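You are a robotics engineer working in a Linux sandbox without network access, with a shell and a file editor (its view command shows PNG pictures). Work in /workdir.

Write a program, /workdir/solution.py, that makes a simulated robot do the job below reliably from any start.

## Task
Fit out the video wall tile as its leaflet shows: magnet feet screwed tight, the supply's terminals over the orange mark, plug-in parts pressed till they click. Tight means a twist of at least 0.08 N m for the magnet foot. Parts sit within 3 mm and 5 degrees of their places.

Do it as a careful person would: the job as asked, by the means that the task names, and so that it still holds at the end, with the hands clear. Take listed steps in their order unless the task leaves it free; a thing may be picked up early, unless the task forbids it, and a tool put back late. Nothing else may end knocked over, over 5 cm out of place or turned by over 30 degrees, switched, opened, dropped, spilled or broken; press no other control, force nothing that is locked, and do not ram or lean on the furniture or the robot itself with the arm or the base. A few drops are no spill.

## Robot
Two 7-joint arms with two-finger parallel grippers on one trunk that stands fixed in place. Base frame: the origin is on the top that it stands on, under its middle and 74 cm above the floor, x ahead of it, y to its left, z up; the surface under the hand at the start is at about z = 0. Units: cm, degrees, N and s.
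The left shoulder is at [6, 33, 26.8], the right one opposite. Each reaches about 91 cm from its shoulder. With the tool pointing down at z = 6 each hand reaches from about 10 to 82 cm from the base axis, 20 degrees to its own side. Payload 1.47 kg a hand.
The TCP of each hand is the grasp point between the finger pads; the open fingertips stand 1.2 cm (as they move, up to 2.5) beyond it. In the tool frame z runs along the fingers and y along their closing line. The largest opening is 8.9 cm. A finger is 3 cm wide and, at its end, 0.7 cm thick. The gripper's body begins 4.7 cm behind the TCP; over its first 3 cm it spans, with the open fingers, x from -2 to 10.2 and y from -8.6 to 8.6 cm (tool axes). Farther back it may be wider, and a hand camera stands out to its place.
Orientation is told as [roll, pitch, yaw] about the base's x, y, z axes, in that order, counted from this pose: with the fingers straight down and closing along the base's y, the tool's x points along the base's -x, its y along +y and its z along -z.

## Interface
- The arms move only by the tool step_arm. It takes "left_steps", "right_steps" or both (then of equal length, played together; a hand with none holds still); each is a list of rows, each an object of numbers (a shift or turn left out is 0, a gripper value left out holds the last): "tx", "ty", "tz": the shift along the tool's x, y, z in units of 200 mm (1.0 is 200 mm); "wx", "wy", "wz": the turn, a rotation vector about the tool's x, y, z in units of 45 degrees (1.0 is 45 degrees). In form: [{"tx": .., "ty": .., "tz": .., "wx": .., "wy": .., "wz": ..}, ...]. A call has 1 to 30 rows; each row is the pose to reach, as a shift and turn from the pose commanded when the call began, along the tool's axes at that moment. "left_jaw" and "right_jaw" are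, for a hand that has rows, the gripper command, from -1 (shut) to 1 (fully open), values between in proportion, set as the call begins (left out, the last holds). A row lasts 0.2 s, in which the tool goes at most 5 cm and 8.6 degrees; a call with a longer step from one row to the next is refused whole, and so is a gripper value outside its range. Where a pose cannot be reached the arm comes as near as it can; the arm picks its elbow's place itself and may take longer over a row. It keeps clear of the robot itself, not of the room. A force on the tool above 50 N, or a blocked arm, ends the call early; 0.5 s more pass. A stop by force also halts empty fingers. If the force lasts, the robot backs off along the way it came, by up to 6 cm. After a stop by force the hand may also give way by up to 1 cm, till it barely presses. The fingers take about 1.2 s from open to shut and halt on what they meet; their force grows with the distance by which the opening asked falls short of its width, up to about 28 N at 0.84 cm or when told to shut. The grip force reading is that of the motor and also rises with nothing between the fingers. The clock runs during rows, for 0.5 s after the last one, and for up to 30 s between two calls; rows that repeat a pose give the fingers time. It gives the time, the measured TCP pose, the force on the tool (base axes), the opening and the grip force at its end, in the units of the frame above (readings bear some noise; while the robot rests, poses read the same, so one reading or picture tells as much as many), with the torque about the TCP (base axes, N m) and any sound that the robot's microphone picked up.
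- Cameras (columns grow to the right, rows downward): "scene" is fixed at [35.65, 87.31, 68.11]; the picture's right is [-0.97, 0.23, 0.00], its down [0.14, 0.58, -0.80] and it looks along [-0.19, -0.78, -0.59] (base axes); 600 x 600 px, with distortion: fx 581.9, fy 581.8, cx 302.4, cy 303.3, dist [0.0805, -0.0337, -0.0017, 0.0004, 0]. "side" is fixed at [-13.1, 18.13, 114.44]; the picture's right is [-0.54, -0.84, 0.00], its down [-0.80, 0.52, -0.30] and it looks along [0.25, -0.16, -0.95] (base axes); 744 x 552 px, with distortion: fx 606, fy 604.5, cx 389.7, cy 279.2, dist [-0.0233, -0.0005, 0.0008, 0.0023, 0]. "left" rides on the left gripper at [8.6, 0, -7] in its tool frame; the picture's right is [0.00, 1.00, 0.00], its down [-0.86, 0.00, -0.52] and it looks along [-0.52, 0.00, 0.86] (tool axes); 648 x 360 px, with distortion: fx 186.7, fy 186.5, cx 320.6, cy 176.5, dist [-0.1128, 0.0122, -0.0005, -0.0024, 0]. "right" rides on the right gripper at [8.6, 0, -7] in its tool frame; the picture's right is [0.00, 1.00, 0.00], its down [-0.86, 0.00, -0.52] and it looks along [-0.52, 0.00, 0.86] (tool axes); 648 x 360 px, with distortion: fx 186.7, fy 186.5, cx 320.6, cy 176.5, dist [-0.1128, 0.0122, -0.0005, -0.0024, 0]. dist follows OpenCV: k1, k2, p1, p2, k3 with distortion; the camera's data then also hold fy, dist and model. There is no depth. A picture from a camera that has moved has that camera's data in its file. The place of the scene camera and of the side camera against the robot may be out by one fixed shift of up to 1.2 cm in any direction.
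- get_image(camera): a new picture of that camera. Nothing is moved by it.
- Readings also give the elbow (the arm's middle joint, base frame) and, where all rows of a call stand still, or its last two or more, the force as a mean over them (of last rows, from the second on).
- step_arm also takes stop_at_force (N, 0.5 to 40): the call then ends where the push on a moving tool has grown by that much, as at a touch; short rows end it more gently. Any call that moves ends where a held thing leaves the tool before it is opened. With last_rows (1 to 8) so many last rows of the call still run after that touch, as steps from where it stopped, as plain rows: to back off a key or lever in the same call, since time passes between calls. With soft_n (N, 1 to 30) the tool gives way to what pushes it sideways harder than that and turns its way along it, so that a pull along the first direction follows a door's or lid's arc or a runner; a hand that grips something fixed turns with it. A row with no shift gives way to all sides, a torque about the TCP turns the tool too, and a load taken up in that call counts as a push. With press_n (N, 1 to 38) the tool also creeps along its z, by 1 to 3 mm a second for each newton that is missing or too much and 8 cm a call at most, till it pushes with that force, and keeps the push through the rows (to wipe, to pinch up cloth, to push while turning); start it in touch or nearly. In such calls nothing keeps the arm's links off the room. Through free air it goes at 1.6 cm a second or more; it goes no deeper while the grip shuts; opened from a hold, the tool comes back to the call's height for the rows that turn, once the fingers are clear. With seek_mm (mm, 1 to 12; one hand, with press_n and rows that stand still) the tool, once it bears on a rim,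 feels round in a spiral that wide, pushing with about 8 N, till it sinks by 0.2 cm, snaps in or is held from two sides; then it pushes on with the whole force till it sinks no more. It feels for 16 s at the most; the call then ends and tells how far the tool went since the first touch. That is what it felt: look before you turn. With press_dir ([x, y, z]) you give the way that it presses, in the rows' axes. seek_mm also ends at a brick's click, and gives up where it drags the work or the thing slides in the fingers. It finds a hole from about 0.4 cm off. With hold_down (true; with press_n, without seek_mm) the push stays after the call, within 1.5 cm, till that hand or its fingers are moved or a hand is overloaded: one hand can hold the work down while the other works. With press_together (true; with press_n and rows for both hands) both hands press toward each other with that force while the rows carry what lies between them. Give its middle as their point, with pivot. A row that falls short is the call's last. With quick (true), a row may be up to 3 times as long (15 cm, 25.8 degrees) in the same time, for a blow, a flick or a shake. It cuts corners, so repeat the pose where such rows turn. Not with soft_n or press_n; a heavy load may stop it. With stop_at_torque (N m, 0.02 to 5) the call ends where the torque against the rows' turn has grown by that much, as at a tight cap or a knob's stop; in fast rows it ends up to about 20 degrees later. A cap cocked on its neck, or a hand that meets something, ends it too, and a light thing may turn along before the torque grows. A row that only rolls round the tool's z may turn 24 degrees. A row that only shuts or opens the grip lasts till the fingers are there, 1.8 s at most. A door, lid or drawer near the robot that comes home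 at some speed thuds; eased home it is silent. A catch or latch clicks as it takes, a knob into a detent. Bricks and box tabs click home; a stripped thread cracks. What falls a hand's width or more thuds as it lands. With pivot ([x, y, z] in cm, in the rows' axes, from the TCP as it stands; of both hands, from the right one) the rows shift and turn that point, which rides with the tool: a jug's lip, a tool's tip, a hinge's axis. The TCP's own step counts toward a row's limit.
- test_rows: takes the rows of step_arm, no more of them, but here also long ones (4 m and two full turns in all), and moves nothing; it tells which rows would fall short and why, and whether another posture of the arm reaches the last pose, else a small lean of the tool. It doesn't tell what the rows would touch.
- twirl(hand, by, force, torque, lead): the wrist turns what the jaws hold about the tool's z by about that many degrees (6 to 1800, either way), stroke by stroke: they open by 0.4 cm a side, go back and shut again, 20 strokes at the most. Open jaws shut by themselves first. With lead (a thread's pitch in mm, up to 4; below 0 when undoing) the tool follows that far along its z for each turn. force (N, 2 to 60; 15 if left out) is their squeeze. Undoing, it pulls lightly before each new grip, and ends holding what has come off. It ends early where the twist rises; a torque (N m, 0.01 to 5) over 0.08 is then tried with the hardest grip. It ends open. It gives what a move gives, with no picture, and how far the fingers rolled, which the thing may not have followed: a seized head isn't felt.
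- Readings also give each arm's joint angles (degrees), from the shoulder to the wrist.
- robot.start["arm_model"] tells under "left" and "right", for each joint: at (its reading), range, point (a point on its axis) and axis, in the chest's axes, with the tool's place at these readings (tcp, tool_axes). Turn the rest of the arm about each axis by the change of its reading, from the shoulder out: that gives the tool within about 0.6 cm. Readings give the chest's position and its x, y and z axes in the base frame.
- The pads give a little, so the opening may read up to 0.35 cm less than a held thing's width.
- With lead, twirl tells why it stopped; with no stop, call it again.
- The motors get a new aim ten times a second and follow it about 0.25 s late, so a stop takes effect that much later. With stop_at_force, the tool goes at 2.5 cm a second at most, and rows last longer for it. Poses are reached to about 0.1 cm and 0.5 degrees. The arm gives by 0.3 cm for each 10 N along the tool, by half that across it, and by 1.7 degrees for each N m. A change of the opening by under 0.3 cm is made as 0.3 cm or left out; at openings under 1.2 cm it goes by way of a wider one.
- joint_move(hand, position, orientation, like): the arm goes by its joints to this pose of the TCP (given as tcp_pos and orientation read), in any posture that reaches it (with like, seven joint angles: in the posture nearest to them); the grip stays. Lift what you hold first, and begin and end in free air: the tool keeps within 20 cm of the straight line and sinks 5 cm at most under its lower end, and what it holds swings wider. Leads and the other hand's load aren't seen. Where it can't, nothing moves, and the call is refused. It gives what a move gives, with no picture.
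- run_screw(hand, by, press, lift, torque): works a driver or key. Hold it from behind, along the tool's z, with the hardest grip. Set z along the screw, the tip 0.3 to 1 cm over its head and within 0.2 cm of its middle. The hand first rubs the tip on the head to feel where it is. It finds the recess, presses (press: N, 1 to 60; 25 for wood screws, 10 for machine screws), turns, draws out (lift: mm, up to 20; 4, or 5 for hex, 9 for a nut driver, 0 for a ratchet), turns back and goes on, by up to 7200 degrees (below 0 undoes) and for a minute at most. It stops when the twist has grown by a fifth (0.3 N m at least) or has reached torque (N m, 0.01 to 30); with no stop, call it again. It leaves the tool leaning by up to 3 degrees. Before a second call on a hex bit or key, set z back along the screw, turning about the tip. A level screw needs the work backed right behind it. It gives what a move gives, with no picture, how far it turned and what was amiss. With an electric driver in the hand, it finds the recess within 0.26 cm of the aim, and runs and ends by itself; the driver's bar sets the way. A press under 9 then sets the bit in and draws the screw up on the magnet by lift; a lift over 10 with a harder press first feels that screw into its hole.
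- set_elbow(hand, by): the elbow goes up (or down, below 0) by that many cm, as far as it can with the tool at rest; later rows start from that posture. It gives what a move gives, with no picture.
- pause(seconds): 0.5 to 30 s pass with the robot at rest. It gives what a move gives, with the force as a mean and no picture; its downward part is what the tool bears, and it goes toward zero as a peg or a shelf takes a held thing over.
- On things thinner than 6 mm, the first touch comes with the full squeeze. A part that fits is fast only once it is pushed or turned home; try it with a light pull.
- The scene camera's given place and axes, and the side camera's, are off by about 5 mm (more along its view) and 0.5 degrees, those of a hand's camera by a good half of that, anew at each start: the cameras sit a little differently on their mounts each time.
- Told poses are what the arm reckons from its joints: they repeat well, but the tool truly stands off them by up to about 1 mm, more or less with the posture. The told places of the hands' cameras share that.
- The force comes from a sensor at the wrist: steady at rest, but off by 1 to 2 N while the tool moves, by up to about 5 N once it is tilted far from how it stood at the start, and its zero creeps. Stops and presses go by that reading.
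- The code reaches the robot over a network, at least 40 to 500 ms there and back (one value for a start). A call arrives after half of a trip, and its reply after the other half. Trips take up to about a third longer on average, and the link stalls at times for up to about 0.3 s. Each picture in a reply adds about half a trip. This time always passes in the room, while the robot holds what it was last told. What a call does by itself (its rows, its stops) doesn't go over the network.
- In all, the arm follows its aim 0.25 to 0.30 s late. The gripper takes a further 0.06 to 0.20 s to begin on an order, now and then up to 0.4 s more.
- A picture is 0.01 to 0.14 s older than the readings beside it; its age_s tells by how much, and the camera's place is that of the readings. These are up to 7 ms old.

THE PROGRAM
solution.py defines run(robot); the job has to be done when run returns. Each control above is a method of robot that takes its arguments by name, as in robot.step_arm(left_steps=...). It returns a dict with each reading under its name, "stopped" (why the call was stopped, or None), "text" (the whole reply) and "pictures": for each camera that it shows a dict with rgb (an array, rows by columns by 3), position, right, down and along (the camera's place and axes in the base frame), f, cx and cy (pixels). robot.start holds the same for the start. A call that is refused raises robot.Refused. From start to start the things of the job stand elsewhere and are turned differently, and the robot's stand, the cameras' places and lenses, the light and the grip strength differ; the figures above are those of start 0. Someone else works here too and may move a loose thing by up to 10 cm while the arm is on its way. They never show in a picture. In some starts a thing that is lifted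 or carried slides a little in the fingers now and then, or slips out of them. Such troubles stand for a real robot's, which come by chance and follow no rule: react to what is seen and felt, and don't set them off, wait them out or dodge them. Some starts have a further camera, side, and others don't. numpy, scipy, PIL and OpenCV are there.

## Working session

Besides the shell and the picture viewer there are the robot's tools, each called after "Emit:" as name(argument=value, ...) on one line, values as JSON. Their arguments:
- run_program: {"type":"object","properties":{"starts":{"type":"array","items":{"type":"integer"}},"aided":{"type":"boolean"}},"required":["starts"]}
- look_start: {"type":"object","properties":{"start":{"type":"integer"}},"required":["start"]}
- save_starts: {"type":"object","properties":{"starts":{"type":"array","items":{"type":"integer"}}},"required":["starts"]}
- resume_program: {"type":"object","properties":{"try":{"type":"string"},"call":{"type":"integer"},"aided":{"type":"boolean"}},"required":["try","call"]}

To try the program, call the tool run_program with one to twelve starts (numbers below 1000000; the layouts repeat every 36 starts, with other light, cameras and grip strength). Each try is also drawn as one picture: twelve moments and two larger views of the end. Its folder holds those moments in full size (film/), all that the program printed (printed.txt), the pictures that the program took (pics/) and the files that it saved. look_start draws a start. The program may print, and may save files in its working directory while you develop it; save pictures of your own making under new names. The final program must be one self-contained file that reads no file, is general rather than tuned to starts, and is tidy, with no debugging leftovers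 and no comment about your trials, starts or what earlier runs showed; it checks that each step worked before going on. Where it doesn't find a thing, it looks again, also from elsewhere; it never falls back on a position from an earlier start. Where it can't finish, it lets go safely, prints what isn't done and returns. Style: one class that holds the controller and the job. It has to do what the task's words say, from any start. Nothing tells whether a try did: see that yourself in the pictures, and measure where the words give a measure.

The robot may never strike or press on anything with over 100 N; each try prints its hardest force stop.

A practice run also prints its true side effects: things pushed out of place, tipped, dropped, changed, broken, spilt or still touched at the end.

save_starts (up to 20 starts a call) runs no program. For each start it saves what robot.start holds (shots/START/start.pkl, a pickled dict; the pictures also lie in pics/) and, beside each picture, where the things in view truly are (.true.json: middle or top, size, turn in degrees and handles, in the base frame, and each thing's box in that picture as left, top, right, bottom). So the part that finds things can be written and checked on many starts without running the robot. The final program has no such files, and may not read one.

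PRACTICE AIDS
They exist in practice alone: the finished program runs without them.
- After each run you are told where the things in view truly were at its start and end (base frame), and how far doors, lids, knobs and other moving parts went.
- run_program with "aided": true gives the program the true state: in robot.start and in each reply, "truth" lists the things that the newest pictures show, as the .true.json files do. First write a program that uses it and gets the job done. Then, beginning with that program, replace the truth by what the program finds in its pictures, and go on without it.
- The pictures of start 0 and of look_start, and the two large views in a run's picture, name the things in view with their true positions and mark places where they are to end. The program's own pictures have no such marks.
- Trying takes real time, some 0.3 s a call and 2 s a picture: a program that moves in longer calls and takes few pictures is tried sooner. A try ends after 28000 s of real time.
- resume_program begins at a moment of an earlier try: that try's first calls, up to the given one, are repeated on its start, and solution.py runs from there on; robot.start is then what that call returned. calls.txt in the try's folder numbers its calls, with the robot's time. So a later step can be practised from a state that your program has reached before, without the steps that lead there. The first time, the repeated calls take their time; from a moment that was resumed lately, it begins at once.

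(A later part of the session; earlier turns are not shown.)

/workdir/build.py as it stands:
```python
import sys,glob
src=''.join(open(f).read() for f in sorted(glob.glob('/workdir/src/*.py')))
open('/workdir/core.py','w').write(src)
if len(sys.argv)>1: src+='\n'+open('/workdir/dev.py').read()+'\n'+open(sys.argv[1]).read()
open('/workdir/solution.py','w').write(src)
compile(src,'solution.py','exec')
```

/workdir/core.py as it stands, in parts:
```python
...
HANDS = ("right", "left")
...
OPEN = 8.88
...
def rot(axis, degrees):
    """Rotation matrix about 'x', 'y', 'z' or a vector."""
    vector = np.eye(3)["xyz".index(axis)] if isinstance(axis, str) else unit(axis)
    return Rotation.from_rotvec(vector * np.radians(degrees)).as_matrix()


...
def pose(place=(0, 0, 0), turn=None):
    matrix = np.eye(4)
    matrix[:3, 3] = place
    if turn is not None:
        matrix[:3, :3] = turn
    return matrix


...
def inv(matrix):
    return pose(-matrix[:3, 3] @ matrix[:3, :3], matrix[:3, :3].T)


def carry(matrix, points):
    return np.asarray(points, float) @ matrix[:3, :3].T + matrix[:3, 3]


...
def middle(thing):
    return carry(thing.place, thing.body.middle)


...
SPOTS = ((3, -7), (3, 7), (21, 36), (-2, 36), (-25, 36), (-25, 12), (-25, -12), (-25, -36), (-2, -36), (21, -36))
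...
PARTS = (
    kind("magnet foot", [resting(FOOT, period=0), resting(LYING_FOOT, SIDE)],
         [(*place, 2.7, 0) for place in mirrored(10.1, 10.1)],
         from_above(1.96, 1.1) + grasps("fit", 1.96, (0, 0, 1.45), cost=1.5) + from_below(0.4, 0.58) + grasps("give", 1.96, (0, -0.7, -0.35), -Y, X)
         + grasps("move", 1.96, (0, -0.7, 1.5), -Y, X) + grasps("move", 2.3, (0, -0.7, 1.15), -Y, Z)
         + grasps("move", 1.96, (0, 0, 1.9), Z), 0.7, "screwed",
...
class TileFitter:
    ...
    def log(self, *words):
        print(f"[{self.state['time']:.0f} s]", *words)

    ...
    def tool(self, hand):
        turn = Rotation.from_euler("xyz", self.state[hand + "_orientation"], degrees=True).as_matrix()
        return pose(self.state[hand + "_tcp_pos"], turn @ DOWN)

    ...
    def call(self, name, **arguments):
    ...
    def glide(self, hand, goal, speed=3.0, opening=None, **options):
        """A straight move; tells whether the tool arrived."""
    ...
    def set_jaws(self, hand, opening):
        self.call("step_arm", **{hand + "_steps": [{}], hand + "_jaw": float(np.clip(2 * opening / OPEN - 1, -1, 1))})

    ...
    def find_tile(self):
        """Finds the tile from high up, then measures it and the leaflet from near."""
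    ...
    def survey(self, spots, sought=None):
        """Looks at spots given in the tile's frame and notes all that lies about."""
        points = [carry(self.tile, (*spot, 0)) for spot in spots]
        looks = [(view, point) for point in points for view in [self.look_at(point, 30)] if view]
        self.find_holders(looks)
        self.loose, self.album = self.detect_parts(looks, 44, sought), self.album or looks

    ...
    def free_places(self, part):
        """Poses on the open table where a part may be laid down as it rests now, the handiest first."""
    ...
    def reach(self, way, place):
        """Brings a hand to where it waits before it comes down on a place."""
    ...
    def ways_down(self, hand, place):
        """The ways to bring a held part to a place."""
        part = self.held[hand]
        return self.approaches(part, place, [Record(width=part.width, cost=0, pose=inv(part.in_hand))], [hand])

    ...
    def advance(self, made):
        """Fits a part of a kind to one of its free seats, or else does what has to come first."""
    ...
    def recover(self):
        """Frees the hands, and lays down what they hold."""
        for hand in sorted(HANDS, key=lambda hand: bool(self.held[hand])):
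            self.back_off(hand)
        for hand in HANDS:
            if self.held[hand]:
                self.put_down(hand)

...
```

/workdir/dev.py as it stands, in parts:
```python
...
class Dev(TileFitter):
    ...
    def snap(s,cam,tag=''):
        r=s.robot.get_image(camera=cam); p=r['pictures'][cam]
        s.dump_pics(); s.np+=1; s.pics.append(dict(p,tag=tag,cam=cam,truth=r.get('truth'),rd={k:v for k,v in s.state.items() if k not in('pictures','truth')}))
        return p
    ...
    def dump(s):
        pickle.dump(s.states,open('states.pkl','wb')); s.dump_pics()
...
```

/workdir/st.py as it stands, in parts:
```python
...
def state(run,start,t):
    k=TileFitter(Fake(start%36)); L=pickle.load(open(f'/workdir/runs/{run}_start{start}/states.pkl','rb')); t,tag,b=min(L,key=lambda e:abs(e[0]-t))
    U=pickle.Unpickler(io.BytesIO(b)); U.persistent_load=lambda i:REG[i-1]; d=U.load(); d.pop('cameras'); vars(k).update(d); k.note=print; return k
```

Emit:
run_program(starts=[0,1,3,5,13,37,38,40,42,43,44,46], aided=true)

```text
start 0: the program ran to its end; ended at 134 s after 86 calls; force stops 0; side effects: none; picture: runs/046_start0/film.png
truly, at the start (base frame, cm): power supply middle [3.6, -16.5, 1.5], turned 55.0 degrees; hub cover middle [27.8, -31.1, 1.5], turned -95.0 degrees; magnet foot middle [54.5, 21.3, 1.2], turned -119.0 degrees; magnet foot middle [8.3, 16.2, 1.2], turned -174.0 degrees; magnet foot middle [29.8, 23.0, 1.2], turned -123.0 degrees; magnet foot middle [13.2, 16.2, 1.2], turned -156.0 degrees; locating pin middle [17.2, 34.8, 0.7], turned 54.0 degrees; locating pin middle [10.6, 24.3, 0.7], turned -157.0 degrees; side lock middle [46.0, 33.7, 0.8], turned -79.0 degrees; side lock middle [13.2, 1.1, 0.8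], turned -3.0 degrees; power inlet middle [39.2, -37.2, 1.4], turned -96.0 degrees; power outlet middle [40.0, -26.7, 1.4], turned 93.0 degrees; carrying handle middle [34.1, 34.1, 0.7], turned -15.0 degrees; hub board middle [60.3, -36.9, 0.9], turned -52.0 degrees; receiving card middle [38.5, -48.6, 0.8], turned 37.0 degrees; tile leaflet middle [57.1, -3.9, 13.3], turned -90.0 degrees
truly, at the end (base frame, cm): power supply middle [3.6, -16.5, 1.5], turned 55.0 degrees; hub cover middle [27.8, -31.1, 1.5], turned -95.0 degrees; magnet foot middle [54.5, 21.3, 1.2], turned -119.0 degrees; magnet foot middle [8.3, 16.2, 1.2], turned -174.0 degrees; magnet foot middle [29.8, 23.0, 1.2], turned -123.0 degrees; magnet foot middle [16.7, 17.5, 1.2], turned 10.0 degrees; locating pin middle [17.2, 34.8, 0.7], turned 54.0 degrees; locating pin middle [10.6, 24.3, 0.7], turned -157.0 degrees; side lock middle [46.0, 33.7, 0.8], turned -79.0 degrees; side lock middle [13.2, 1.1, 0.8], turned -3.0 degrees; power inlet middle [39.2, -37.2, 1.4], turned -96.0 degrees; power outlet middle [40.0, -26.7, 1.4], turned 93.0 degrees; carrying handle middle [34.1, 34.1, 0.7], turned -15.0 degrees; hub board middle [60.3, -36.9, 0.9], turned -52.0 degrees; receiving card middle [38.5, -48.6, 0.8], turned 37.0 degrees; knurled knob middle [38.0, 48.0, 0.9], turned -90.0 degrees

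start 1: the program ran to its end; ended at 202 s after 123 calls; force stops 0; side effects: pillar cap tipped; picture: runs/046_start1/film.png
truly, at the start (base frame, cm): power supply middle [27.7, -46.0, 1.5], turned -37.0 degrees; hub cover middle [14.5, -61.7, 1.5], turned 131.0 degrees; magnet foot middle [7.3, -12.3, 1.2], turned -171.0 degrees; magnet foot middle [44.7, -7.3, 1.2], turned -31.0 degrees; magnet foot middle [0.0, -10.5, 1.2], turned -20.0 degrees; magnet foot middle [25.7, 16.9, 1.2], turned 65.0 degrees; locating pin middle [1.6, -22.2, 0.7], turned -111.0 degrees; locating pin middle [13.8, -26.7, 0.7], turned 45.0 degrees; side lock middle [33.1, 15.6, 0.8], turned -114.0 degrees; side lock middle [32.4, -6.8, 0.8], turned 11.0 degrees; power inlet middle [35.9, -55.3, 1.4], turned 96.0 degrees; power outlet middle [28.5, -55.3, 1.4], turned 115.0 degrees; carrying handle middle [57.4, 7.5, 0.7], turned 80.0 degrees; hub board middle [34.2, -66.2, 0.9], turned 123.0 degrees; receiving card middle [46.8, -64.9, 0.8], turned 31.0 degrees; lock holder middle [38.5, 3.0, 0.7], turned -90.0 degrees
truly, at the end (base frame, cm): power supply middle [27.7, -46.0, 1.5], turned -37.0 degrees; hub cover middle [14.5, -61.7, 1.5], turned 131.0 degrees; magnet foot middle [2.6, -15.3, -0.8], turned 166.0 degrees; magnet foot middle [43.5, -8.2, 1.0], turned -51.0 degrees; magnet foot middle [-0.5, -10.3, 0.9], turned -13.0 degrees; magnet foot middle [12.2, -2.7, 1.0], turned 68.0 degrees; locating pin middle [1.6, -22.2, 0.7], turned -111.0 degrees; locating pin middle [13.8, -26.7, 0.7], turned 45.0 degrees; side lock middle [33.1, 15.6, 0.8], turned -114.0 degrees; side lock middle [32.4, -6.8, 0.8], turned 11.0 degrees; power inlet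 middle [35.9, -55.3, 1.4], turned 96.0 degrees; power outlet middle [28.5, -55.3, 1.4], turned 115.0 degrees; carrying handle middle [57.4, 7.5, 0.7], turned 80.0 degrees; hub board middle [34.2, -66.2, 0.9], turned 123.0 degrees; receiving card middle [46.8, -64.9, 0.8], turned 31.0 degrees; magnet holder middle [23.5, 3.0, 0.7], turned -90.0 degrees

start 3: the program ran to its end; ended at 170 s after 108 calls; force stops 0; side effects: none; picture: runs/046_start3/film.png
truly, at the start (base frame, cm): power supply middle [20.3, -49.0, 1.5], turned -14.0 degrees; hub cover middle [38.3, -42.5, 1.5], turned 99.0 degrees; magnet foot middle [11.1, 20.0, 1.2], turned 120.0 degrees; magnet foot middle [8.8, -12.2, 1.2], turned 58.0 degrees; magnet foot middle [15.9, -28.1, 1.2], turned -113.0 degrees; magnet foot middle [20.0, -23.2, 1.2], turned 114.0 degrees; locating pin middle [18.8, 4.8, 0.7], turned -115.0 degrees; locating pin middle [42.5, 23.4, 0.7], turned -115.0 degrees; side lock middle [59.6, 9.0, 0.8], turned -88.0 degrees; side lock middle [11.8, -1.6, 0.8], turned -103.0 degrees; power inlet middle [52.3, -47.0, 1.4], turned -56.0 degrees; power outlet middle [22.3, -59.3, 1.4], turned 112.0 degrees; carrying handle middle [15.9, -14.4, 0.7], turned -96.0 degrees; hub board middle [64.7, -50.7, 0.9], turned -5.0 degrees; receiving card middle [50.5, -61.0, 0.8], turned 32.0 degrees; tile leaflet middle [62.4, -19.0, 13.3], turned -90.0 degrees
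truly, at the end (base frame, cm): power supply middle [20.3, -49.0, 1.5], turned -14.0 degrees; hub cover middle [38.3, -42.5, 1.5], turned 99.0 degrees; magnet foot middle [11.1, 20.2, 1.2], turned 115.0 degrees; magnet foot middle [10.1, -12.8, 1.0], turned 66.0 degrees; magnet foot middle [15.9, -28.1, 1.2], turned -113.0 degrees; magnet foot middle [20.0, -23.1, 1.2], turned 107.0 degrees; locating pin middle [18.8, 4.8, 0.7], turned -115.0 degrees; locating pin middle [42.5, 23.4, 0.7], turned -115.0 degrees; side lock middle [59.6, 9.0, 0.8], turned -88.0 degrees; side lock middle [11.8, -1.6, 0.8], turned -103.0 degrees; power inlet middle [52.3, -47.0, 1.4], turned -56.0 degrees; power outlet middle [22.3, -59.3, 1.4], turned 112.0 degrees; carrying handle middle [15.9, -14.4, 0.7], turned -96.0 degrees; hub board middle [64.7, -50.7, 0.9], turned -5.0 degrees; receiving card middle [50.5, -61.0, 0.8], turned 32.0 degrees; video wall tile middle [36.5, -19.0, 2.2], turned -90.0 degrees

start 5: the program ran to its end; ended at 167 s after 100 calls; force stops 0; side effects: none; picture: runs/046_start5/film.png
truly, at the start (base frame, cm): power supply middle [40.2, -59.0, 1.5], turned 163.0 degrees; hub cover middle [38.7, -41.7, 1.5], turned -87.0 degrees; magnet foot middle [16.1, 14.0, 1.2], turned 54.0 degrees; magnet foot middle [30.0, 21.6, 1.2], turned 78.0 degrees; magnet foot middle [13.3, -5.6, 1.2], turned 123.0 degrees; magnet foot middle [17.2, -11.9, 1.2], turned 13.0 degrees; locating pin middle [15.8, -17.1, 0.7], turned 9.0 degrees; locating pin middle [36.2, -1.2, 0.7], turned -75.0 degrees; side lock middle [43.8, -2.0, 0.8], turned 176.0 degrees; side lock middle [56.3, 20.6, 0.8], turned 161.0 degrees; power inlet middle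 [15.3, -44.7, 1.4], turned -113.0 degrees; power outlet middle [47.5, -38.9, 1.4], turned 127.0 degrees; carrying handle middle [59.7, 8.6, 0.7], turned 139.0 degrees; hub board middle [30.6, -43.3, 0.9], turned 89.0 degrees; receiving card middle [17.0, -64.4, 0.8], turned -136.0 degrees; lock holder middle [43.5, 8.0, 0.7], turned -90.0 degrees
truly, at the end (base frame, cm): power supply middle [40.2, -59.0, 1.5], turned 163.0 degrees; hub cover middle [38.7, -41.7, 1.5], turned -87.0 degrees; magnet foot middle [15.7, 14.4, -1.5], turned 57.0 degrees; magnet foot middle [29.9, 21.5, 1.2], turned 75.0 degrees; magnet foot middle [14.6, -6.4, 1.0], turned 58.0 degrees; magnet foot middle [17.2, -11.9, 1.2], turned 13.0 degrees; locating pin middle [15.8, -17.1, 0.7], turned 9.0 degrees; locating pin middle [36.2, -1.2, 0.7], turned -75.0 degrees; side lock middle [43.8, -2.0, 0.8], turned 176.0 degrees; side lock middle [56.3, 20.6, 0.8], turned 161.0 degrees; power inlet middle [15.3, -44.7, 1.4], turned -113.0 degrees; power outlet middle [47.5, -38.9, 1.4], turned 127.0 degrees; carrying handle middle [59.7, 8.6, 0.7], turned 139.0 degrees; hub board middle [30.6, -43.3, 0.9], turned 89.0 degrees; receiving card middle [17.0, -64.4, 0.8], turned -136.0 degrees; magnet holder middle [28.5, 8.0, 0.7], turned -90.0 degrees

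start 13: the program ran to its end; ended at 185 s after 117 calls; force stops 0; side effects: none; picture: runs/046_start13/film.png
truly, at the start (base frame, cm): power supply middle [30.5, -69.9, 1.5], turned 120.0 degrees; hub cover middle [17.9, -49.6, 1.5], turned 2.0 degrees; magnet foot middle [10.2, -17.0, 1.2], turned -37.0 degrees; magnet foot middle [18.6, -20.2, 1.2], turned -83.0 degrees; magnet foot middle [27.7, -13.2, 1.2], turned -149.0 degrees; magnet foot middle [54.3, -5.5, 1.2], turned -99.0 degrees; locating pin middle [20.7, -37.1, 0.6], turned 128.0 degrees; locating pin middle [9.2, -12.5, 0.7], turned -158.0 degrees; side lock middle [41.4, 10.5, 0.8], turned 88.0 degrees; side lock middle [13.6, 5.8, 0.8], turned -54.0 degrees; power inlet middle [32.5, -48.3, 1.4], turned 106.0 degrees; power outlet middle [40.5, -50.2, 1.4], turned -68.0 degrees; carrying handle middle [40.3, -12.6, 0.7], turned 176.0 degrees; hub board middle [49.4, -71.2, 0.9], turned -17.0 degrees; receiving card middle [52.0, -58.8, 0.8], turned 12.0 degrees; lock holder middle [43.5, -2.0, 0.7], turned -90.0 degrees
truly, at the end (base frame, cm): power supply middle [30.5, -69.9, 1.5], turned 120.0 degrees; hub cover middle [17.9, -49.6, 1.5], turned 2.0 degrees; magnet foot middle [10.1, -17.1, 1.2], turned -43.0 degrees; magnet foot middle [21.7, -20.6, 1.2], turned -116.0 degrees; magnet foot middle [28.3, -11.7, 1.0], turned 157.0 degrees; magnet foot middle [54.2, -5.5, 1.2], turned -100.0 degrees; locating pin middle [20.7, -37.1, 0.6], turned 128.0 degrees; locating pin middle [9.2, -12.5, 0.7], turned -158.0 degrees; side lock middle [41.4, 10.5, 0.8], turned 88.0 degrees; side lock middle [13.6, 5.8, 0.8], turned -54.0 degrees; power inlet middle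 [32.5, -48.3, 1.4], turned 106.0 degrees; power outlet middle [40.5, -50.2, 1.4], turned -68.0 degrees; carrying handle middle [40.3, -12.6, 0.7], turned 176.0 degrees; hub board middle [49.4, -71.2, 0.9], turned -17.0 degrees; receiving card middle [52.0, -58.8, 0.8], turned 12.0 degrees; magnet holder middle [28.5, -2.0, 0.7], turned -90.0 degrees

start 37: the program ran to its end; ended at 187 s after 117 calls; force stops 0; side effects: none; picture: runs/046_start37/film.png
truly, at the start (base frame, cm): power supply middle [27.7, -46.0, 1.5], turned -37.0 degrees; hub cover middle [14.5, -61.7, 1.5], turned 131.0 degrees; magnet foot middle [7.3, -12.3, 1.2], turned -171.0 degrees; magnet foot middle [44.7, -7.3, 1.2], turned -31.0 degrees; magnet foot middle [0.0, -10.5, 1.2], turned -20.0 degrees; magnet foot middle [25.7, 16.9, 1.2], turned 65.0 degrees; locating pin middle [1.6, -22.2, 0.7], turned -111.0 degrees; locating pin middle [13.8, -26.7, 0.7], turned 45.0 degrees; side lock middle [33.1, 15.6, 0.8], turned -114.0 degrees; side lock middle [32.4, -6.8, 0.8], turned 11.0 degrees; power inlet middle [35.9, -55.3, 1.4], turned 96.0 degrees; power outlet middle [28.5, -55.3, 1.4], turned 115.0 degrees; carrying handle middle [57.4, 7.5, 0.7], turned 80.0 degrees; hub board middle [34.2, -66.2, 0.9], turned 123.0 degrees; receiving card middle [46.8, -64.9, 0.8], turned 31.0 degrees; lock holder middle [38.5, 3.0, 0.7], turned -90.0 degrees
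truly, at the end (base frame, cm): power supply middle [27.7, -46.0, 1.5], turned -37.0 degrees; hub cover middle [14.5, -61.7, 1.5], turned 131.0 degrees; magnet foot middle [7.3, -12.3, 1.2], turned -166.0 degrees; magnet foot middle [43.9, -8.5, 1.0], turned -33.0 degrees; magnet foot middle [3.7, -14.3, 1.2], turned 113.0 degrees; magnet foot middle [27.3, 22.1, 1.2], turned 54.0 degrees; locating pin middle [1.6, -22.2, 0.7], turned -111.0 degrees; locating pin middle [13.8, -26.7, 0.7], turned 45.0 degrees; side lock middle [33.1, 15.6, 0.8], turned -114.0 degrees; side lock middle [32.4, -6.8, 0.8], turned 11.0 degrees; power inlet middle [35.9, -55.3, 1.4], turned 96.0 degrees; power outlet middle [28.5, -55.3, 1.4], turned 115.0 degrees; carrying handle middle [57.4, 7.5, 0.7], turned 80.0 degrees; hub board middle [34.2, -66.2, 0.9], turned 123.0 degrees; receiving card middle [46.8, -64.9, 0.8], turned 31.0 degrees; magnet holder middle [23.5, 3.0, 0.7], turned -90.0 degrees

start 38: the program ran to its end; ended at 141 s after 91 calls; force stops 0; side effects: none; picture: runs/046_start38/film.png
truly, at the start (base frame, cm): power supply middle [41.0, -56.2, 1.5], turned -45.0 degrees; hub cover middle [27.4, -33.9, 1.5], turned -57.0 degrees; magnet foot middle [7.9, 21.7, 1.2], turned -114.0 degrees; magnet foot middle [57.7, 17.6, 1.2], turned -58.0 degrees; magnet foot middle [11.8, -1.0, 1.2], turned -176.0 degrees; magnet foot middle [16.5, 1.6, 1.2], turned 114.0 degrees; locating pin middle [20.0, 5.4, 0.7], turned -170.0 degrees; locating pin middle [33.0, 8.3, 0.7], turned -64.0 degrees; side lock middle [39.5, 31.7, 0.8], turned -99.0 degrees; side lock middle [18.9, 21.6, 0.8], turned -42.0 degrees; power inlet middle [59.9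, -37.5, 1.4], turned -8.0 degrees; power outlet middle [51.9, -46.1, 1.4], turned -175.0 degrees; carrying handle middle [43.7, 23.3, 0.7], turned -2.0 degrees; hub board middle [13.7, -48.3, 0.9], turned 176.0 degrees; receiving card middle [44.2, -35.3, 0.8], turned 108.0 degrees; video wall tile middle [36.5, -9.0, 2.2], turned -90.0 degrees
truly, at the end (base frame, cm): power supply middle [41.0, -56.2, 1.5], turned -45.0 degrees; hub cover middle [27.4, -33.9, 1.5], turned -57.0 degrees; magnet foot middle [7.9, 21.7, 1.2], turned -114.0 degrees; magnet foot middle [57.7, 17.7, 1.2], turned -57.0 degrees; magnet foot middle [11.8, -1.0, 1.2], turned -176.0 degrees; magnet foot middle [20.1, 1.8, 1.2], turned 83.0 degrees; locating pin middle [20.0, 5.4, 0.7], turned -170.0 degrees; locating pin middle [33.0, 8.3, 0.7], turned -64.0 degrees; side lock middle [39.5, 31.7, 0.8], turned -99.0 degrees; side lock middle [18.9, 21.6, 0.8], turned -42.0 degrees; power inlet middle [59.9, -37.5, 1.4], turned -8.0 degrees; power outlet middle [51.9, -46.1, 1.4], turned -175.0 degrees; carrying handle middle [43.7, 23.3, 0.7], turned -2.0 degrees; hub board middle [13.7, -48.3, 0.9], turned 176.0 degrees; receiving card middle [44.2, -35.3, 0.8], turned 108.0 degrees; magnet holder middle [28.5, 18.0, 0.7], turned -90.0 degrees

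start 40: the program ran to its end; ended at 221 s after 118 calls; force stops 0; side effects: none; picture: runs/046_start40/film.png
truly, at the start (base frame, cm): power supply middle [26.2, -33.6, 1.5], turned -89.0 degrees; hub cover middle [35.6, -34.0, 1.5], turned -76.0 degrees; magnet foot middle [31.4, 7.9, 1.2], turned 159.0 degrees; magnet foot middle [3.2, 9.0, 1.2], turned 174.0 degrees; magnet foot middle [10.5, -13.6, 1.2], turned -19.0 degrees; magnet foot middle [26.4, 31.7, 1.2], turned 58.0 degrees; locating pin middle [13.0, 11.6, 0.7], turned -108.0 degrees; locating pin middle [15.8, 6.9, 0.7], turned 38.0 degrees; side lock middle [41.3, 9.2, 0.8], turned 71.0 degrees; side lock middle [31.7, 28.3, 0.8], turned -2.0 degrees; power inlet middle [7.8, -21.3, 1.4], turned 69.0 degrees; power outlet middle [5.1, -15.9, 1.4], turned -10.0 degrees; carrying handle middle [40.6, 31.5, 0.7], turned 23.0 degrees; hub board middle [13.8, -48.7, 0.9], turned 105.0 degrees; receiving card middle [33.5, -53.2, 0.8], turned -86.0 degrees; tile leaflet middle [56.7, -10.4, 13.3], turned -89.0 degrees
truly, at the end (base frame, cm): power supply middle [26.2, -33.6, 1.5], turned -89.0 degrees; hub cover middle [35.6, -34.0, 1.5], turned -76.0 degrees; magnet foot middle [31.3, 7.8, 1.2], turned 164.0 degrees; magnet foot middle [3.2, 9.0, 1.2], turned 179.0 degrees; magnet foot middle [10.4, -13.4, 1.2], turned -16.0 degrees; magnet foot middle [18.7, 32.2, 1.0], turned 72.0 degrees; locating pin middle [13.0, 11.6, 0.7], turned -108.0 degrees; locating pin middle [15.8, 6.9, 0.7], turned 38.0 degrees; side lock middle [41.3, 9.2, 0.8], turned 71.0 degrees; side lock middle [31.7, 28.3, 0.8], turned -2.0 degrees; power inlet middle [7.8, -21.3, 1.4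], turned 69.0 degrees; power outlet middle [5.1, -15.9, 1.4], turned -10.0 degrees; carrying handle middle [40.6, 31.5, 0.7], turned 23.0 degrees; hub board middle [13.8, -48.7, 0.9], turned 105.0 degrees; receiving card middle [33.5, -53.2, 0.8], turned -86.0 degrees; lock holder middle [38.5, 18.0, 0.7], turned -90.0 degrees

start 42: the program ran to its end; ended at 165 s after 102 calls; force stops 0; side effects: none; picture: runs/046_start42/film.png
truly, at the start (base frame, cm): power supply middle [16.5, -56.8, 1.5], turned -159.0 degrees; hub cover middle [42.7, -53.1, 1.5], turned -84.0 degrees; magnet foot middle [7.0, -12.3, 1.2], turned -96.0 degrees; magnet foot middle [9.3, -21.5, 1.2], turned 51.0 degrees; magnet foot middle [19.0, -1.1, 1.2], turned -106.0 degrees; magnet foot middle [41.1, 14.7, 1.2], turned 147.0 degrees; locating pin middle [40.6, -11.7, 0.7], turned -45.0 degrees; locating pin middle [40.8, 8.2, 0.7], turned -69.0 degrees; side lock middle [40.9, 1.2, 1.6], turned -90.0 degrees; side lock middle [36.2, 10.9, 0.8], turned 13.0 degrees; power inlet middle [59.1, -59.5, 1.4], turned 112.0 degrees; power outlet middle [34.4, -61.4, 1.4], turned -119.0 degrees; carrying handle middle [58.1, 2.7, 0.7], turned -137.0 degrees; hub board middle [32.2, -52.2, 0.9], turned -85.0 degrees; receiving card middle [49.6, -65.6, 0.8], turned -127.0 degrees; lock holder middle [43.5, -2.0, 0.7], turned -90.0 degrees
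truly, at the end (base frame, cm): power supply middle [16.5, -56.8, 1.5], turned -159.0 degrees; hub cover middle [42.7, -53.1, 1.5], turned -84.0 degrees; magnet foot middle [7.0, -12.3, 1.2], turned -94.0 degrees; magnet foot middle [9.3, -21.5, 1.2], turned 51.0 degrees; magnet foot middle [19.0, -1.1, 1.2], turned -99.0 degrees; magnet foot middle [41.8, 13.6, 1.0], turned -142.0 degrees; locating pin middle [40.6, -11.7, 0.7], turned -45.0 degrees; locating pin middle [40.8, 8.2, 0.7], turned -69.0 degrees; side lock middle [40.9, 1.2, 1.6], turned -90.0 degrees; side lock middle [36.2, 10.9, 0.8], turned 13.0 degrees; power inlet middle [59.1, -59.5, 1.4], turned 112.0 degrees; power outlet middle [34.4, -61.4, 1.4], turned -119.0 degrees; carrying handle middle [58.1, 2.7, 0.7], turned -137.0 degrees; hub board middle [32.2, -52.2, 0.9], turned -85.0 degrees; receiving card middle [49.6, -65.6, 0.8], turned -127.0 degrees; magnet holder middle [28.5, -2.0, 0.7], turned -90.0 degrees

start 43: the program ran to its end; ended at 202 s after 115 calls; force stops 0; side effects: tile magnet does not stay where it was left; picture: runs/046_start43/film.png
truly, at the start (base frame, cm): power supply middle [27.8, -34.4, 1.5], turned 111.0 degrees; hub cover middle [16.5, -21.6, 1.5], turned -71.0 degrees; magnet foot middle [31.7, 33.2, 1.2], turned -144.0 degrees; magnet foot middle [54.2, 20.8, 1.2], turned -85.0 degrees; magnet foot middle [13.8, 1.0, 1.2], turned 174.0 degrees; magnet foot middle [40.1, 7.0, 1.2], turned 53.0 degrees; locating pin middle [15.1, -3.3, 0.7], turned -164.0 degrees; locating pin middle [46.0, 8.1, 0.7], turned 99.0 degrees; side lock middle [17.1, 9.0, 0.8], turned 150.0 degrees; side lock middle [58.9, 24.8, 0.8], turned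 -94.0 degrees; power inlet middle [38.3, -52.7, 1.4], turned -107.0 degrees; power outlet middle [32.4, -50.9, 1.4], turned -154.0 degrees; carrying handle middle [45.0, 32.7, 0.7], turned -162.0 degrees; hub board middle [22.2, -56.7, 0.9], turned 12.0 degrees; receiving card middle [36.5, -30.4, 0.8], turned -80.0 degrees; tile leaflet middle [62.4, -9.0, 13.3], turned -90.0 degrees
truly, at the end (base frame, cm): power supply middle [27.8, -34.4, 1.5], turned 111.0 degrees; hub cover middle [16.5, -21.6, 1.5], turned -71.0 degrees; magnet foot middle [30.4, 30.8, -1.5], turned -157.0 degrees; magnet foot middle [56.7, 19.2, 1.0], turned 115.0 degrees; magnet foot middle [14.6, -0.1, 1.0], turned -146.0 degrees; magnet foot middle [39.4, 8.4, 1.0], turned 32.0 degrees; locating pin middle [15.1, -3.3, 0.7], turned -164.0 degrees; locating pin middle [46.0, 8.1, 0.7], turned 99.0 degrees; side lock middle [17.1, 9.0, 0.8], turned 150.0 degrees; side lock middle [58.9, 24.8, 0.8], turned -94.0 degrees; power inlet middle [38.3, -52.7, 1.4], turned -107.0 degrees; power outlet middle [32.4, -50.9, 1.4], turned -154.0 degrees; carrying handle middle [45.0, 32.7, 0.7], turned -162.0 degrees; hub board middle [22.2, -56.7, 0.9], turned 12.0 degrees; receiving card middle [36.5, -30.4, 0.8], turned -80.0 degrees; lock holder middle [43.5, 18.0, 0.7], turned -90.0 degrees

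start 44: the program ran to its end; ended at 176 s after 104 calls; force stops 0; side effects: none; picture: runs/046_start44/film.png
truly, at the start (base frame, cm): power supply middle [28.3, -62.1, 1.5], turned -17.0 degrees; hub cover middle [36.2, -40.4, 1.5], turned -88.0 degrees; magnet foot middle [16.4, -12.0, 1.2], turned -12.0 degrees; magnet foot middle [57.8, 8.4, 1.2], turned 137.0 degrees; magnet foot middle [37.5, 3.1, 1.2], turned -24.0 degrees; magnet foot middle [27.4, 1.8, 1.2], turned 77.0 degrees; locating pin middle [25.6, 26.3, 0.7], turned 119.0 degrees; locating pin middle [19.6, 2.5, 0.7], turned -65.0 degrees; side lock middle [15.8, 20.9, 0.8], turned -109.0 degrees; side lock middle [47.1, 2.9, 0.8], turned -174.0 degrees; power inlet middle [18.7, -45.3, 1.4], turned 93.0 degrees; power outlet middle [30.1, -34.9, 1.4], turned 4.0 degrees; carrying handle middle [42.7, 27.2, 0.7], turned -3.0 degrees; hub board middle [46.4, -37.0, 0.9], turned 71.0 degrees; receiving card middle [44.3, -54.8, 0.8], turned -40.0 degrees; video wall tile middle [36.5, -14.0, 2.2], turned -90.0 degrees
truly, at the end (base frame, cm): power supply middle [28.3, -62.1, 1.5], turned -17.0 degrees; hub cover middle [36.2, -40.4, 1.5], turned -88.0 degrees; magnet foot middle [16.4, -11.4, 0.9], turned -10.0 degrees; magnet foot middle [57.8, 8.4, 1.2], turned 137.0 degrees; magnet foot middle [38.6, 4.3, 1.0], turned -38.0 degrees; magnet foot middle [27.3, 1.8, -1.5], turned 81.0 degrees; locating pin middle [25.6, 26.3, 0.7], turned 119.0 degrees; locating pin middle [19.6, 2.5, 0.7], turned -65.0 degrees; side lock middle [15.8, 20.9, 0.8], turned -109.0 degrees; side lock middle [47.1, 2.9, 0.8], turned -174.0 degrees; power inlet middle [18.7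, -45.3, 1.4], turned 93.0 degrees; power outlet middle [30.1, -34.9, 1.4], turned 4.0 degrees; carrying handle middle [42.7, 27.2, 0.7], turned -3.0 degrees; hub board middle [46.4, -37.0, 0.9], turned 71.0 degrees; receiving card middle [44.3, -54.8, 0.8], turned -40.0 degrees; magnet holder middle [28.5, 13.0, 0.7], turned -90.0 degrees

start 46: the program ran to its end; ended at 202 s after 108 calls; force stops 0; side effects: none; picture: runs/046_start46/film.png
truly, at the start (base frame, cm): power supply middle [19.5, -15.5, 1.5], turned 19.0 degrees; hub cover middle [39.5, -12.5, 1.5], turned -160.0 degrees; magnet foot middle [16.8, 43.7, 1.2], turned -115.0 degrees; magnet foot middle [42.8, 28.4, 1.2], turned -28.0 degrees; magnet foot middle [48.9, 49.6, 1.2], turned 140.0 degrees; magnet foot middle [13.4, 18.2, 1.2], turned 53.0 degrees; locating pin middle [16.6, -2.0, 0.7], turned -109.0 degrees; locating pin middle [22.3, 55.4, 0.7], turned 131.0 degrees; side lock middle [17.5, 26.6, 0.8], turned 65.0 degrees; side lock middle [63.5, 35.7, 0.8], turned 173.0 degrees; power inlet middle [58.8, -16.9, 1.4], turned 65.0 degrees; power outlet middle [24.8, -41.0, 1.4], turned 85.0 degrees; carrying handle middle [49.4, 41.2, 0.7], turned -88.0 degrees; hub board middle [59.5, -31.9, 0.9], turned -175.0 degrees; receiving card middle [43.6, -25.5, 0.8], turned -14.0 degrees; tile leaflet middle [62.8, 9.3, 13.3], turned -90.0 degrees
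truly, at the end (base frame, cm): power supply middle [19.5, -15.5, 1.5], turned 19.0 degrees; hub cover middle [39.5, -12.5, 1.5], turned -160.0 degrees; magnet foot middle [16.3, 43.6, -1.4], turned -117.0 degrees; magnet foot middle [42.8, 28.4, 1.2], turned -28.0 degrees; magnet foot middle [49.7, 50.7, 1.0], turned 144.0 degrees; magnet foot middle [13.4, 18.2, 1.2], turned 59.0 degrees; locating pin middle [16.6, -2.0, 0.7], turned -109.0 degrees; locating pin middle [22.3, 55.4, 0.7], turned 131.0 degrees; side lock middle [17.5, 26.6, 0.8], turned 65.0 degrees; side lock middle [63.5, 35.7, 0.8], turned 173.0 degrees; power inlet middle [58.8, -16.9, 1.4], turned 65.0 degrees; power outlet middle [24.8, -41.0, 1.4], turned 85.0 degrees; carrying handle middle [49.4, 41.2, 0.7], turned -88.0 degrees; hub board middle [59.5, -31.9, 0.9], turned -175.0 degrees; receiving card middle [43.6, -25.5, 0.8], turned -14.0 degrees; magnet holder middle [28.5, 38.0, 0.7], turned -90.0 degrees
```

```bash
cd /workdir; grep -h "DROP" runs/046*/log.txt | sed 's/.*DROP tilt //' | sort -k1,1n -k3,3n | tr '\n' '|'; grep -h "Error\|LOST" runs/046*/log.txt | cut -c1-100
```

```text
0 fall 0.8 -> 0.1 z 1.2 tilt 1|0 fall 0.8 -> 0.4 z -1.4 tilt 1|0 fall 1.2 -> 0.0 z 1.2 tilt 0|0 fall 1.2 -> 0.3 z -1.4 tilt 3|0 fall 1.3 -> 0.2 z 1.2 tilt 0|0 fall 1.4 -> 0.5 z -1.5 tilt 0|0 fall 1.5 -> 0.1 z 1.2 tilt 0|0 fall 1.5 -> 0.1 z 1.2 tilt 1|0 fall 1.6 -> 0.0 z 1.2 tilt 0|0 fall 1.6 -> 3.0 z 1.0 tilt 90|0 fall 1.7 -> 0.1 z 1.2 tilt 0|0 fall 1.7 -> 0.6 z 0.9 tilt 41|0 fall 1.8 -> 0.0 z -1.5 tilt 1|0 fall 1.8 -> 0.4 z -1.2 tilt 5|0 fall 1.9 -> 0.0 z 1.2 tilt 0|0 fall 2.0 -> 0.1 z 1.2 tilt 0|0 fall 2.0 -> 0.2 z -1.4 tilt 1|0 fall 2.0 -> 0.2 z 1.2 tilt 0|0 fall 2.1 -> 0.1 z 1.2 tilt 0|0 fall 2.2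 -> 0.0 z 1.2 tilt 0|0 fall 2.2 -> 0.1 z 1.2 tilt 0|0 fall 2.2 -> 0.5 z -1.4 tilt 1|0 fall 2.2 -> 0.6 z 0.9 tilt 41|0 fall 2.9 -> 0.0 z 1.2 tilt 0|15 fall 2.2 -> 1.4 z 1.0 tilt 90|15 fall 2.3 -> 1.5 z 1.0 tilt 90|15 fall 2.4 -> 1.4 z 1.0 tilt 90|15 fall 2.5 -> 1.4 z 1.0 tilt 90|15 fall 2.9 -> 1.5 z 1.0 tilt 90|15 fall 3.5 -> 1.3 z 1.0 tilt 90|15 fall 3.9 -> 3.6 z 1.2 tilt 180|15 fall 4.3 -> 1.6 z 1.0 tilt 90|15 fall 4.5 -> 1.6 z 1.0 tilt 90|15 fall 4.7 -> 3.7 z 1.2 tilt 180|15 fall 4.8 -> 1.6 z 1.0 tilt 90|15 fall 4.8 -> 3.2 z 1.2 tilt 180|15 fall 5.2 -> 1.6 z 1.0 tilt 90|
```

```bash
cd /workdir; cat > job5.py <<'E'
class T(Dev):
    n=0
    def install(s,h,seat):
        part=s.held[h]; R=s.R; made=part.kind; part.rest=made.rests[0]; part.body=made.body
        for place in s.free_places(part):
            ways=s.ways_down(h,place)
            if ways: break
        way=ways[0]; s.reach(way,place)
        tilt=(4,8,12)[s.n%3]; s.n+=1; up=R.uniform(.8,5.5); c=pose(carry(place,made.body.middle)); a=R.uniform(0,6.28)
        s.glide(h,pose((0,0,up))@c@pose(turn=rot((np.cos(a),np.sin(a),0),tilt))@inv(c)@place@way.pose,1)
        P=s.tool(h)@part.in_hand; c=carry(P,part.body.middle); s.held[h]=None
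        s.set_jaws(h,part.width+1.5); s.call('pause',seconds=1.5); s.glide(h,pose((0,0,6))@s.tool(h)); s.set_jaws(h,OPEN); s.snap(h,'drop')
        old=[middle(x) for x in s.loose if x.kind is made and x.like>.5]
        T=[t for t in s.pics[-1]['truth'] or [] if t['name']==made.name and not any(np.linalg.norm(o-t['centre'])<.9 for o in old)]
        t=min(T,key=lambda t:np.linalg.norm((t['centre']-c)[:2]),default=None)
        s.log('DROP tilt',tilt,'fall %.1f'%(c[2]-1.15),'->',t and '%.1f z %.1f t%d'%(np.linalg.norm((t['centre']-c)[:2]),t['centre'][2],t['tilt']))
        s.upset.append(made.name)
        if t and t['centre'][2]>.5: part.place=pose(np.array(t['centre'])-(0,0,1.15)); part.like=2; part.traced=True; s.loose.append(part)
    def run(s):
        s.R=np.random.default_rng(int(abs(s.state['left_tcp_pos'][0]*1000+s.cameras['left'].optics['focal'][0]*100)))
        s.find_tile(); s.survey(SPOTS); made=PARTS[0]
        for i in range(40):
            try:
                s.recover(); s.setbacks=0; s.failed={h:[] for h in HANDS}; s.advance(made)
            except (Setback,s.robot.Refused) as e: s.log(made.name+':',e)
            if s.n>=24: break
def run(robot):
    s=T(robot)
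    try: s.run()
    except Exception:
        import traceback; s.log(traceback.format_exc()); print('EXC')
    s.dump()
E
python3 build.py job5.py
```

```text
(no output)
```

Emit:
run_program(starts=[0,3,38], aided=true)

```text
start 0: the program ran to its end; ended at 1399 s after 856 calls; force stops 0; side effects: tile magnet does not stay where it was left; picture: runs/047_start0/film.png
truly, at the start (base frame, cm): power supply middle [3.6, -16.5, 1.5], turned 55.0 degrees; hub cover middle [27.8, -31.1, 1.5], turned -95.0 degrees; magnet foot middle [54.5, 21.3, 1.2], turned -119.0 degrees; magnet foot middle [8.3, 16.2, 1.2], turned -174.0 degrees; magnet foot middle [29.8, 23.0, 1.2], turned -123.0 degrees; magnet foot middle [13.2, 16.2, 1.2], turned -156.0 degrees; locating pin middle [17.2, 34.8, 0.7], turned 54.0 degrees; locating pin middle [10.6, 24.3, 0.7], turned -157.0 degrees; side lock middle [46.0, 33.7, 0.8], turned -79.0 degrees; side lock middle [13.2, 1.1, 0.8], turned -3.0 degrees; power inlet middle [39.2, -37.2, 1.4], turned -96.0 degrees; power outlet middle [40.0, -26.7, 1.4], turned 93.0 degrees; carrying handle middle [34.1, 34.1, 0.7], turned -15.0 degrees; hub board middle [60.3, -36.9, 0.9], turned -52.0 degrees; receiving card middle [38.5, -48.6, 0.8], turned 37.0 degrees; tile leaflet middle [57.1, -3.9, 13.3], turned -90.0 degrees
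truly, at the end (base frame, cm): power supply middle [3.6, -16.5, 1.5], turned 55.0 degrees; hub cover middle [27.8, -31.1, 1.5], turned -95.0 degrees; magnet foot middle [9.4, 46.5, -1.5], turned -23.0 degrees; magnet foot middle [2.6, 5.9, 1.0], turned -63.0 degrees; magnet foot middle [21.1, 20.2, 2.3], turned -73.0 degrees; magnet foot middle [15.8, 9.3, -2.4], turned -33.0 degrees; locating pin middle [17.2, 34.8, 0.7], turned 54.0 degrees; locating pin middle [10.6, 24.3, 0.7], turned -157.0 degrees; side lock middle [46.0, 33.7, 0.8], turned -79.0 degrees; side lock middle [13.2, 1.1, 0.8], turned -3.0 degrees; power inlet middle [39.2, -37.2, 1.4], turned -96.0 degrees; power outlet middle [40.0, -26.7, 1.4], turned 93.0 degrees; carrying handle middle [34.1, 34.1, 0.7], turned -15.0 degrees; hub board middle [60.3, -36.9, 0.9], turned -52.0 degrees; receiving card middle [38.5, -48.6, 0.8], turned 37.0 degrees; video wall tile middle [31.5, -4.0, 2.2], turned -90.0 degrees

start 3: the program ran to its end; ended at 2354 s after 1569 calls; force stops 1, the hardest at 50 N; side effects: tile magnet on the floor; picture: runs/047_start3/film.png
truly, at the start (base frame, cm): power supply middle [20.3, -49.0, 1.5], turned -14.0 degrees; hub cover middle [38.3, -42.5, 1.5], turned 99.0 degrees; magnet foot middle [11.1, 20.0, 1.2], turned 120.0 degrees; magnet foot middle [8.8, -12.2, 1.2], turned 58.0 degrees; magnet foot middle [15.9, -28.1, 1.2], turned -113.0 degrees; magnet foot middle [20.0, -23.2, 1.2], turned 114.0 degrees; locating pin middle [18.8, 4.8, 0.7], turned -115.0 degrees; locating pin middle [42.5, 23.4, 0.7], turned -115.0 degrees; side lock middle [59.6, 9.0, 0.8], turned -88.0 degrees; side lock middle [11.8, -1.6, 0.8], turned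 -103.0 degrees; power inlet middle [52.3, -47.0, 1.4], turned -56.0 degrees; power outlet middle [22.3, -59.3, 1.4], turned 112.0 degrees; carrying handle middle [15.9, -14.4, 0.7], turned -96.0 degrees; hub board middle [64.7, -50.7, 0.9], turned -5.0 degrees; receiving card middle [50.5, -61.0, 0.8], turned 32.0 degrees; tile leaflet middle [62.4, -19.0, 13.3], turned -90.0 degrees
truly, at the end (base frame, cm): power supply middle [20.3, -49.0, 1.5], turned -14.0 degrees; hub cover middle [38.3, -42.5, 1.5], turned 99.0 degrees; magnet foot middle [-46.5, -65.7, -73.0], turned -129.0 degrees; magnet foot middle [13.4, 8.3, 1.0], turned -79.0 degrees; magnet foot middle [15.9, -28.1, 1.2], turned -113.0 degrees; magnet foot middle [20.0, -23.2, 1.2], turned 114.0 degrees; locating pin middle [18.8, 4.8, 0.7], turned -115.0 degrees; locating pin middle [42.5, 23.4, 0.7], turned -115.0 degrees; side lock middle [59.6, 9.0, 0.8], turned -88.0 degrees; side lock middle [11.8, -1.6, 0.8], turned -103.0 degrees; power inlet middle [52.3, -47.0, 1.4], turned -56.0 degrees; power outlet middle [22.3, -59.3, 1.4], turned 112.0 degrees; carrying handle middle [15.9, -14.4, 0.7], turned -96.0 degrees; hub board middle [64.7, -50.7, 0.9], turned -5.0 degrees; receiving card middle [50.5, -61.0, 0.8], turned 32.0 degrees; magnet holder middle [28.5, 8.0, 0.7], turned -90.0 degrees

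start 38: the program ran to its end; ended at 2025 s after 1205 calls; force stops 0; side effects: tile magnet on the floor; picture: runs/047_start38/film.png
truly, at the start (base frame, cm): power supply middle [41.0, -56.2, 1.5], turned -45.0 degrees; hub cover middle [27.4, -33.9, 1.5], turned -57.0 degrees; magnet foot middle [7.9, 21.7, 1.2], turned -114.0 degrees; magnet foot middle [57.7, 17.6, 1.2], turned -58.0 degrees; magnet foot middle [11.8, -1.0, 1.2], turned -176.0 degrees; magnet foot middle [16.5, 1.6, 1.2], turned 114.0 degrees; locating pin middle [20.0, 5.4, 0.7], turned -170.0 degrees; locating pin middle [33.0, 8.3, 0.7], turned -64.0 degrees; side lock middle [39.5, 31.7, 0.8], turned -99.0 degrees; side lock middle [18.9, 21.6, 0.8], turned -42.0 degrees; power inlet middle [59.9, -37.5, 1.4], turned -8.0 degrees; power outlet middle [51.9, -46.1, 1.4], turned -175.0 degrees; carrying handle middle [43.7, 23.3, 0.7], turned -2.0 degrees; hub board middle [13.7, -48.3, 0.9], turned 176.0 degrees; receiving card middle [44.2, -35.3, 0.8], turned 108.0 degrees; video wall tile middle [36.5, -9.0, 2.2], turned -90.0 degrees
truly, at the end (base frame, cm): power supply middle [41.0, -56.2, 1.5], turned -45.0 degrees; hub cover middle [27.4, -33.9, 1.5], turned -57.0 degrees; magnet foot middle [8.0, -1.6, 1.2], turned -132.0 degrees; magnet foot middle [20.8, 11.0, -2.4], turned -11.0 degrees; magnet foot middle [18.2, -2.5, 0.9], turned 65.0 degrees; locating pin middle [20.0, 5.4, 0.7], turned -170.0 degrees; locating pin middle [33.0, 8.3, 0.7], turned -64.0 degrees; side lock middle [39.5, 31.7, 0.8], turned -99.0 degrees; side lock middle [18.9, 21.6, 0.8], turned -42.0 degrees; power inlet middle [59.9, -37.5, 1.4], turned -8.0 degrees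; power outlet middle [51.9, -46.1, 1.4], turned -175.0 degrees; carrying handle middle [42.6, 24.2, 0.7], turned 16.0 degrees; hub board middle [13.7, -48.3, 0.9], turned 176.0 degrees; receiving card middle [44.2, -35.3, 0.8], turned 108.0 degrees; video wall tile middle [36.5, -9.0, 2.2], turned -90.0 degrees; magnet holder middle [28.5, 18.0, 0.7], turned -90.0 degrees
```

```bash
cd /workdir; grep -h "DROP" runs/047*/log.txt | sed 's/.*DROP tilt //; s/fall //' | sort -k1,1n -k2,2n | tr '\n' '|'; grep -h "Error\|LOST\|foot:" runs/047*/log.txt | cut -c1-100 | sed 's/^\[[0-9]*\]//' | sort | uniq -c
```

```text
4 1.3 -> 0.2 z -1.3 t1|4 1.6 -> 0.1 z -1.5 t0|4 2.3 -> 10.0 z 1.0 t90|4 2.3 -> 11.7 z 1.0 t90|4 2.9 -> 0.0 z 1.2 t0|4 2.9 -> 8.5 z 1.0 t90|4 3.0 -> 0.3 z -1.5 t1|4 3.2 -> 0.1 z 1.2 t0|4 3.3 -> 1.6 z 1.0 t90|4 3.3 -> 13.2 z 1.0 t90|4 3.4 -> 2.9 z 1.0 t90|4 3.9 -> 3.3 z 1.2 t180|4 3.9 -> 5.4 z 1.0 t90|4 4.0 -> 0.1 z 1.2 t0|4 4.5 -> 1.5 z 1.0 t90|4 4.8 -> 1.5 z 1.0 t90|4 5.0 -> 1.6 z 1.0 t90|8 1.0 -> 2.0 z 1.2 t180|8 1.5 -> 13.0 z 1.2 t180|8 1.9 -> 7.0 z 1.0 t90|8 2.4 -> 6.2 z 1.2 t180|8 2.5 -> 0.6 z -1.5 t0|8 2.6 -> 0.7 z 0.9 t41|8 2.9 -> 1.5 z 1.0 t90|8 3.4 -> 1.6 z 1.0 t90|8 3.9 -> 5.9 z 1.0 t90|8 4.1 -> 0.8 z 0.9 t41|8 4.5 -> 1.5 z 1.0 t90|8 4.7 -> 3.6 z 1.2 t180|8 5.0 -> 1.5 z 1.0 t90|8 5.0 -> 6.5 z 1.0 t90|8 5.3 -> 1.5 z 1.0 t90|8 5.3 -> 3.3 z 1.2 t180|12 1.0 -> 0.5 z 0.9 t41|12 1.1 -> 6.3 z 1.2 t180|12 1.2 -> 1.4 z 1.0 t90|12 1.6 -> 8.2 z 1.0 t90|12 2.4 -> 2.3 z 1.2 t180|12 3.3 -> 1.6 z 1.0 t90|12 3.7 -> 1.4 z 1.0 t90|12 3.9 -> 1.2 z 1.0 t90|12 4.0 -> 1.6 z 1.0 t90|12 4.1 -> 1.4 z 1.0 t90|12 4.6 -> 3.8 z 1.2 t180|12 5.2 -> 3.6 z 1.2 t180|12 5.3 -> 1.4 z 1.0 t90|12 5.3 -> 1.7 z 1.0 t90|12 5.3 -> 3.7 z 1.2 t180|12 5.5 -> 8.7 z 0.9 t41|      1    LOST in joint_move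 [array([ 22.96, -62.45,  38.8 ]), array([23.63, 15.94,  7.05])] stopped (
      1    LOST in joint_move [array([-32.66, -49.41,  38.76]), array([21.16, -3.25,  9.88])] stopped 
      1    LOST in joint_move [array([16.  , -7.96,  6.5 ]), array([23.01, 62.44, 38.79])] stopped (rig
      1    LOST in joint_move [array([16.7 , -7.33,  6.81]), array([23.05, 62.42, 38.83])] stopped (rig
      1    LOST in joint_move [array([25.27, 21.23,  8.72]), array([-32.58,  49.47,  38.81])] stopped 
      1    LOST in step_arm [array([ 9.1 , 20.39,  6.95]), array([22.94, 62.46, 38.82])] stopped in ro
      6  magnet foot: it had to be searched for
     16  magnet foot: it is no longer where it was
     11  magnet foot: it is not where it was thought to be
      6  magnet foot: it slipped out of the fingers
      2  magnet foot: no camera gets a view of it
     12  magnet foot: the fingers had no room to take it
```

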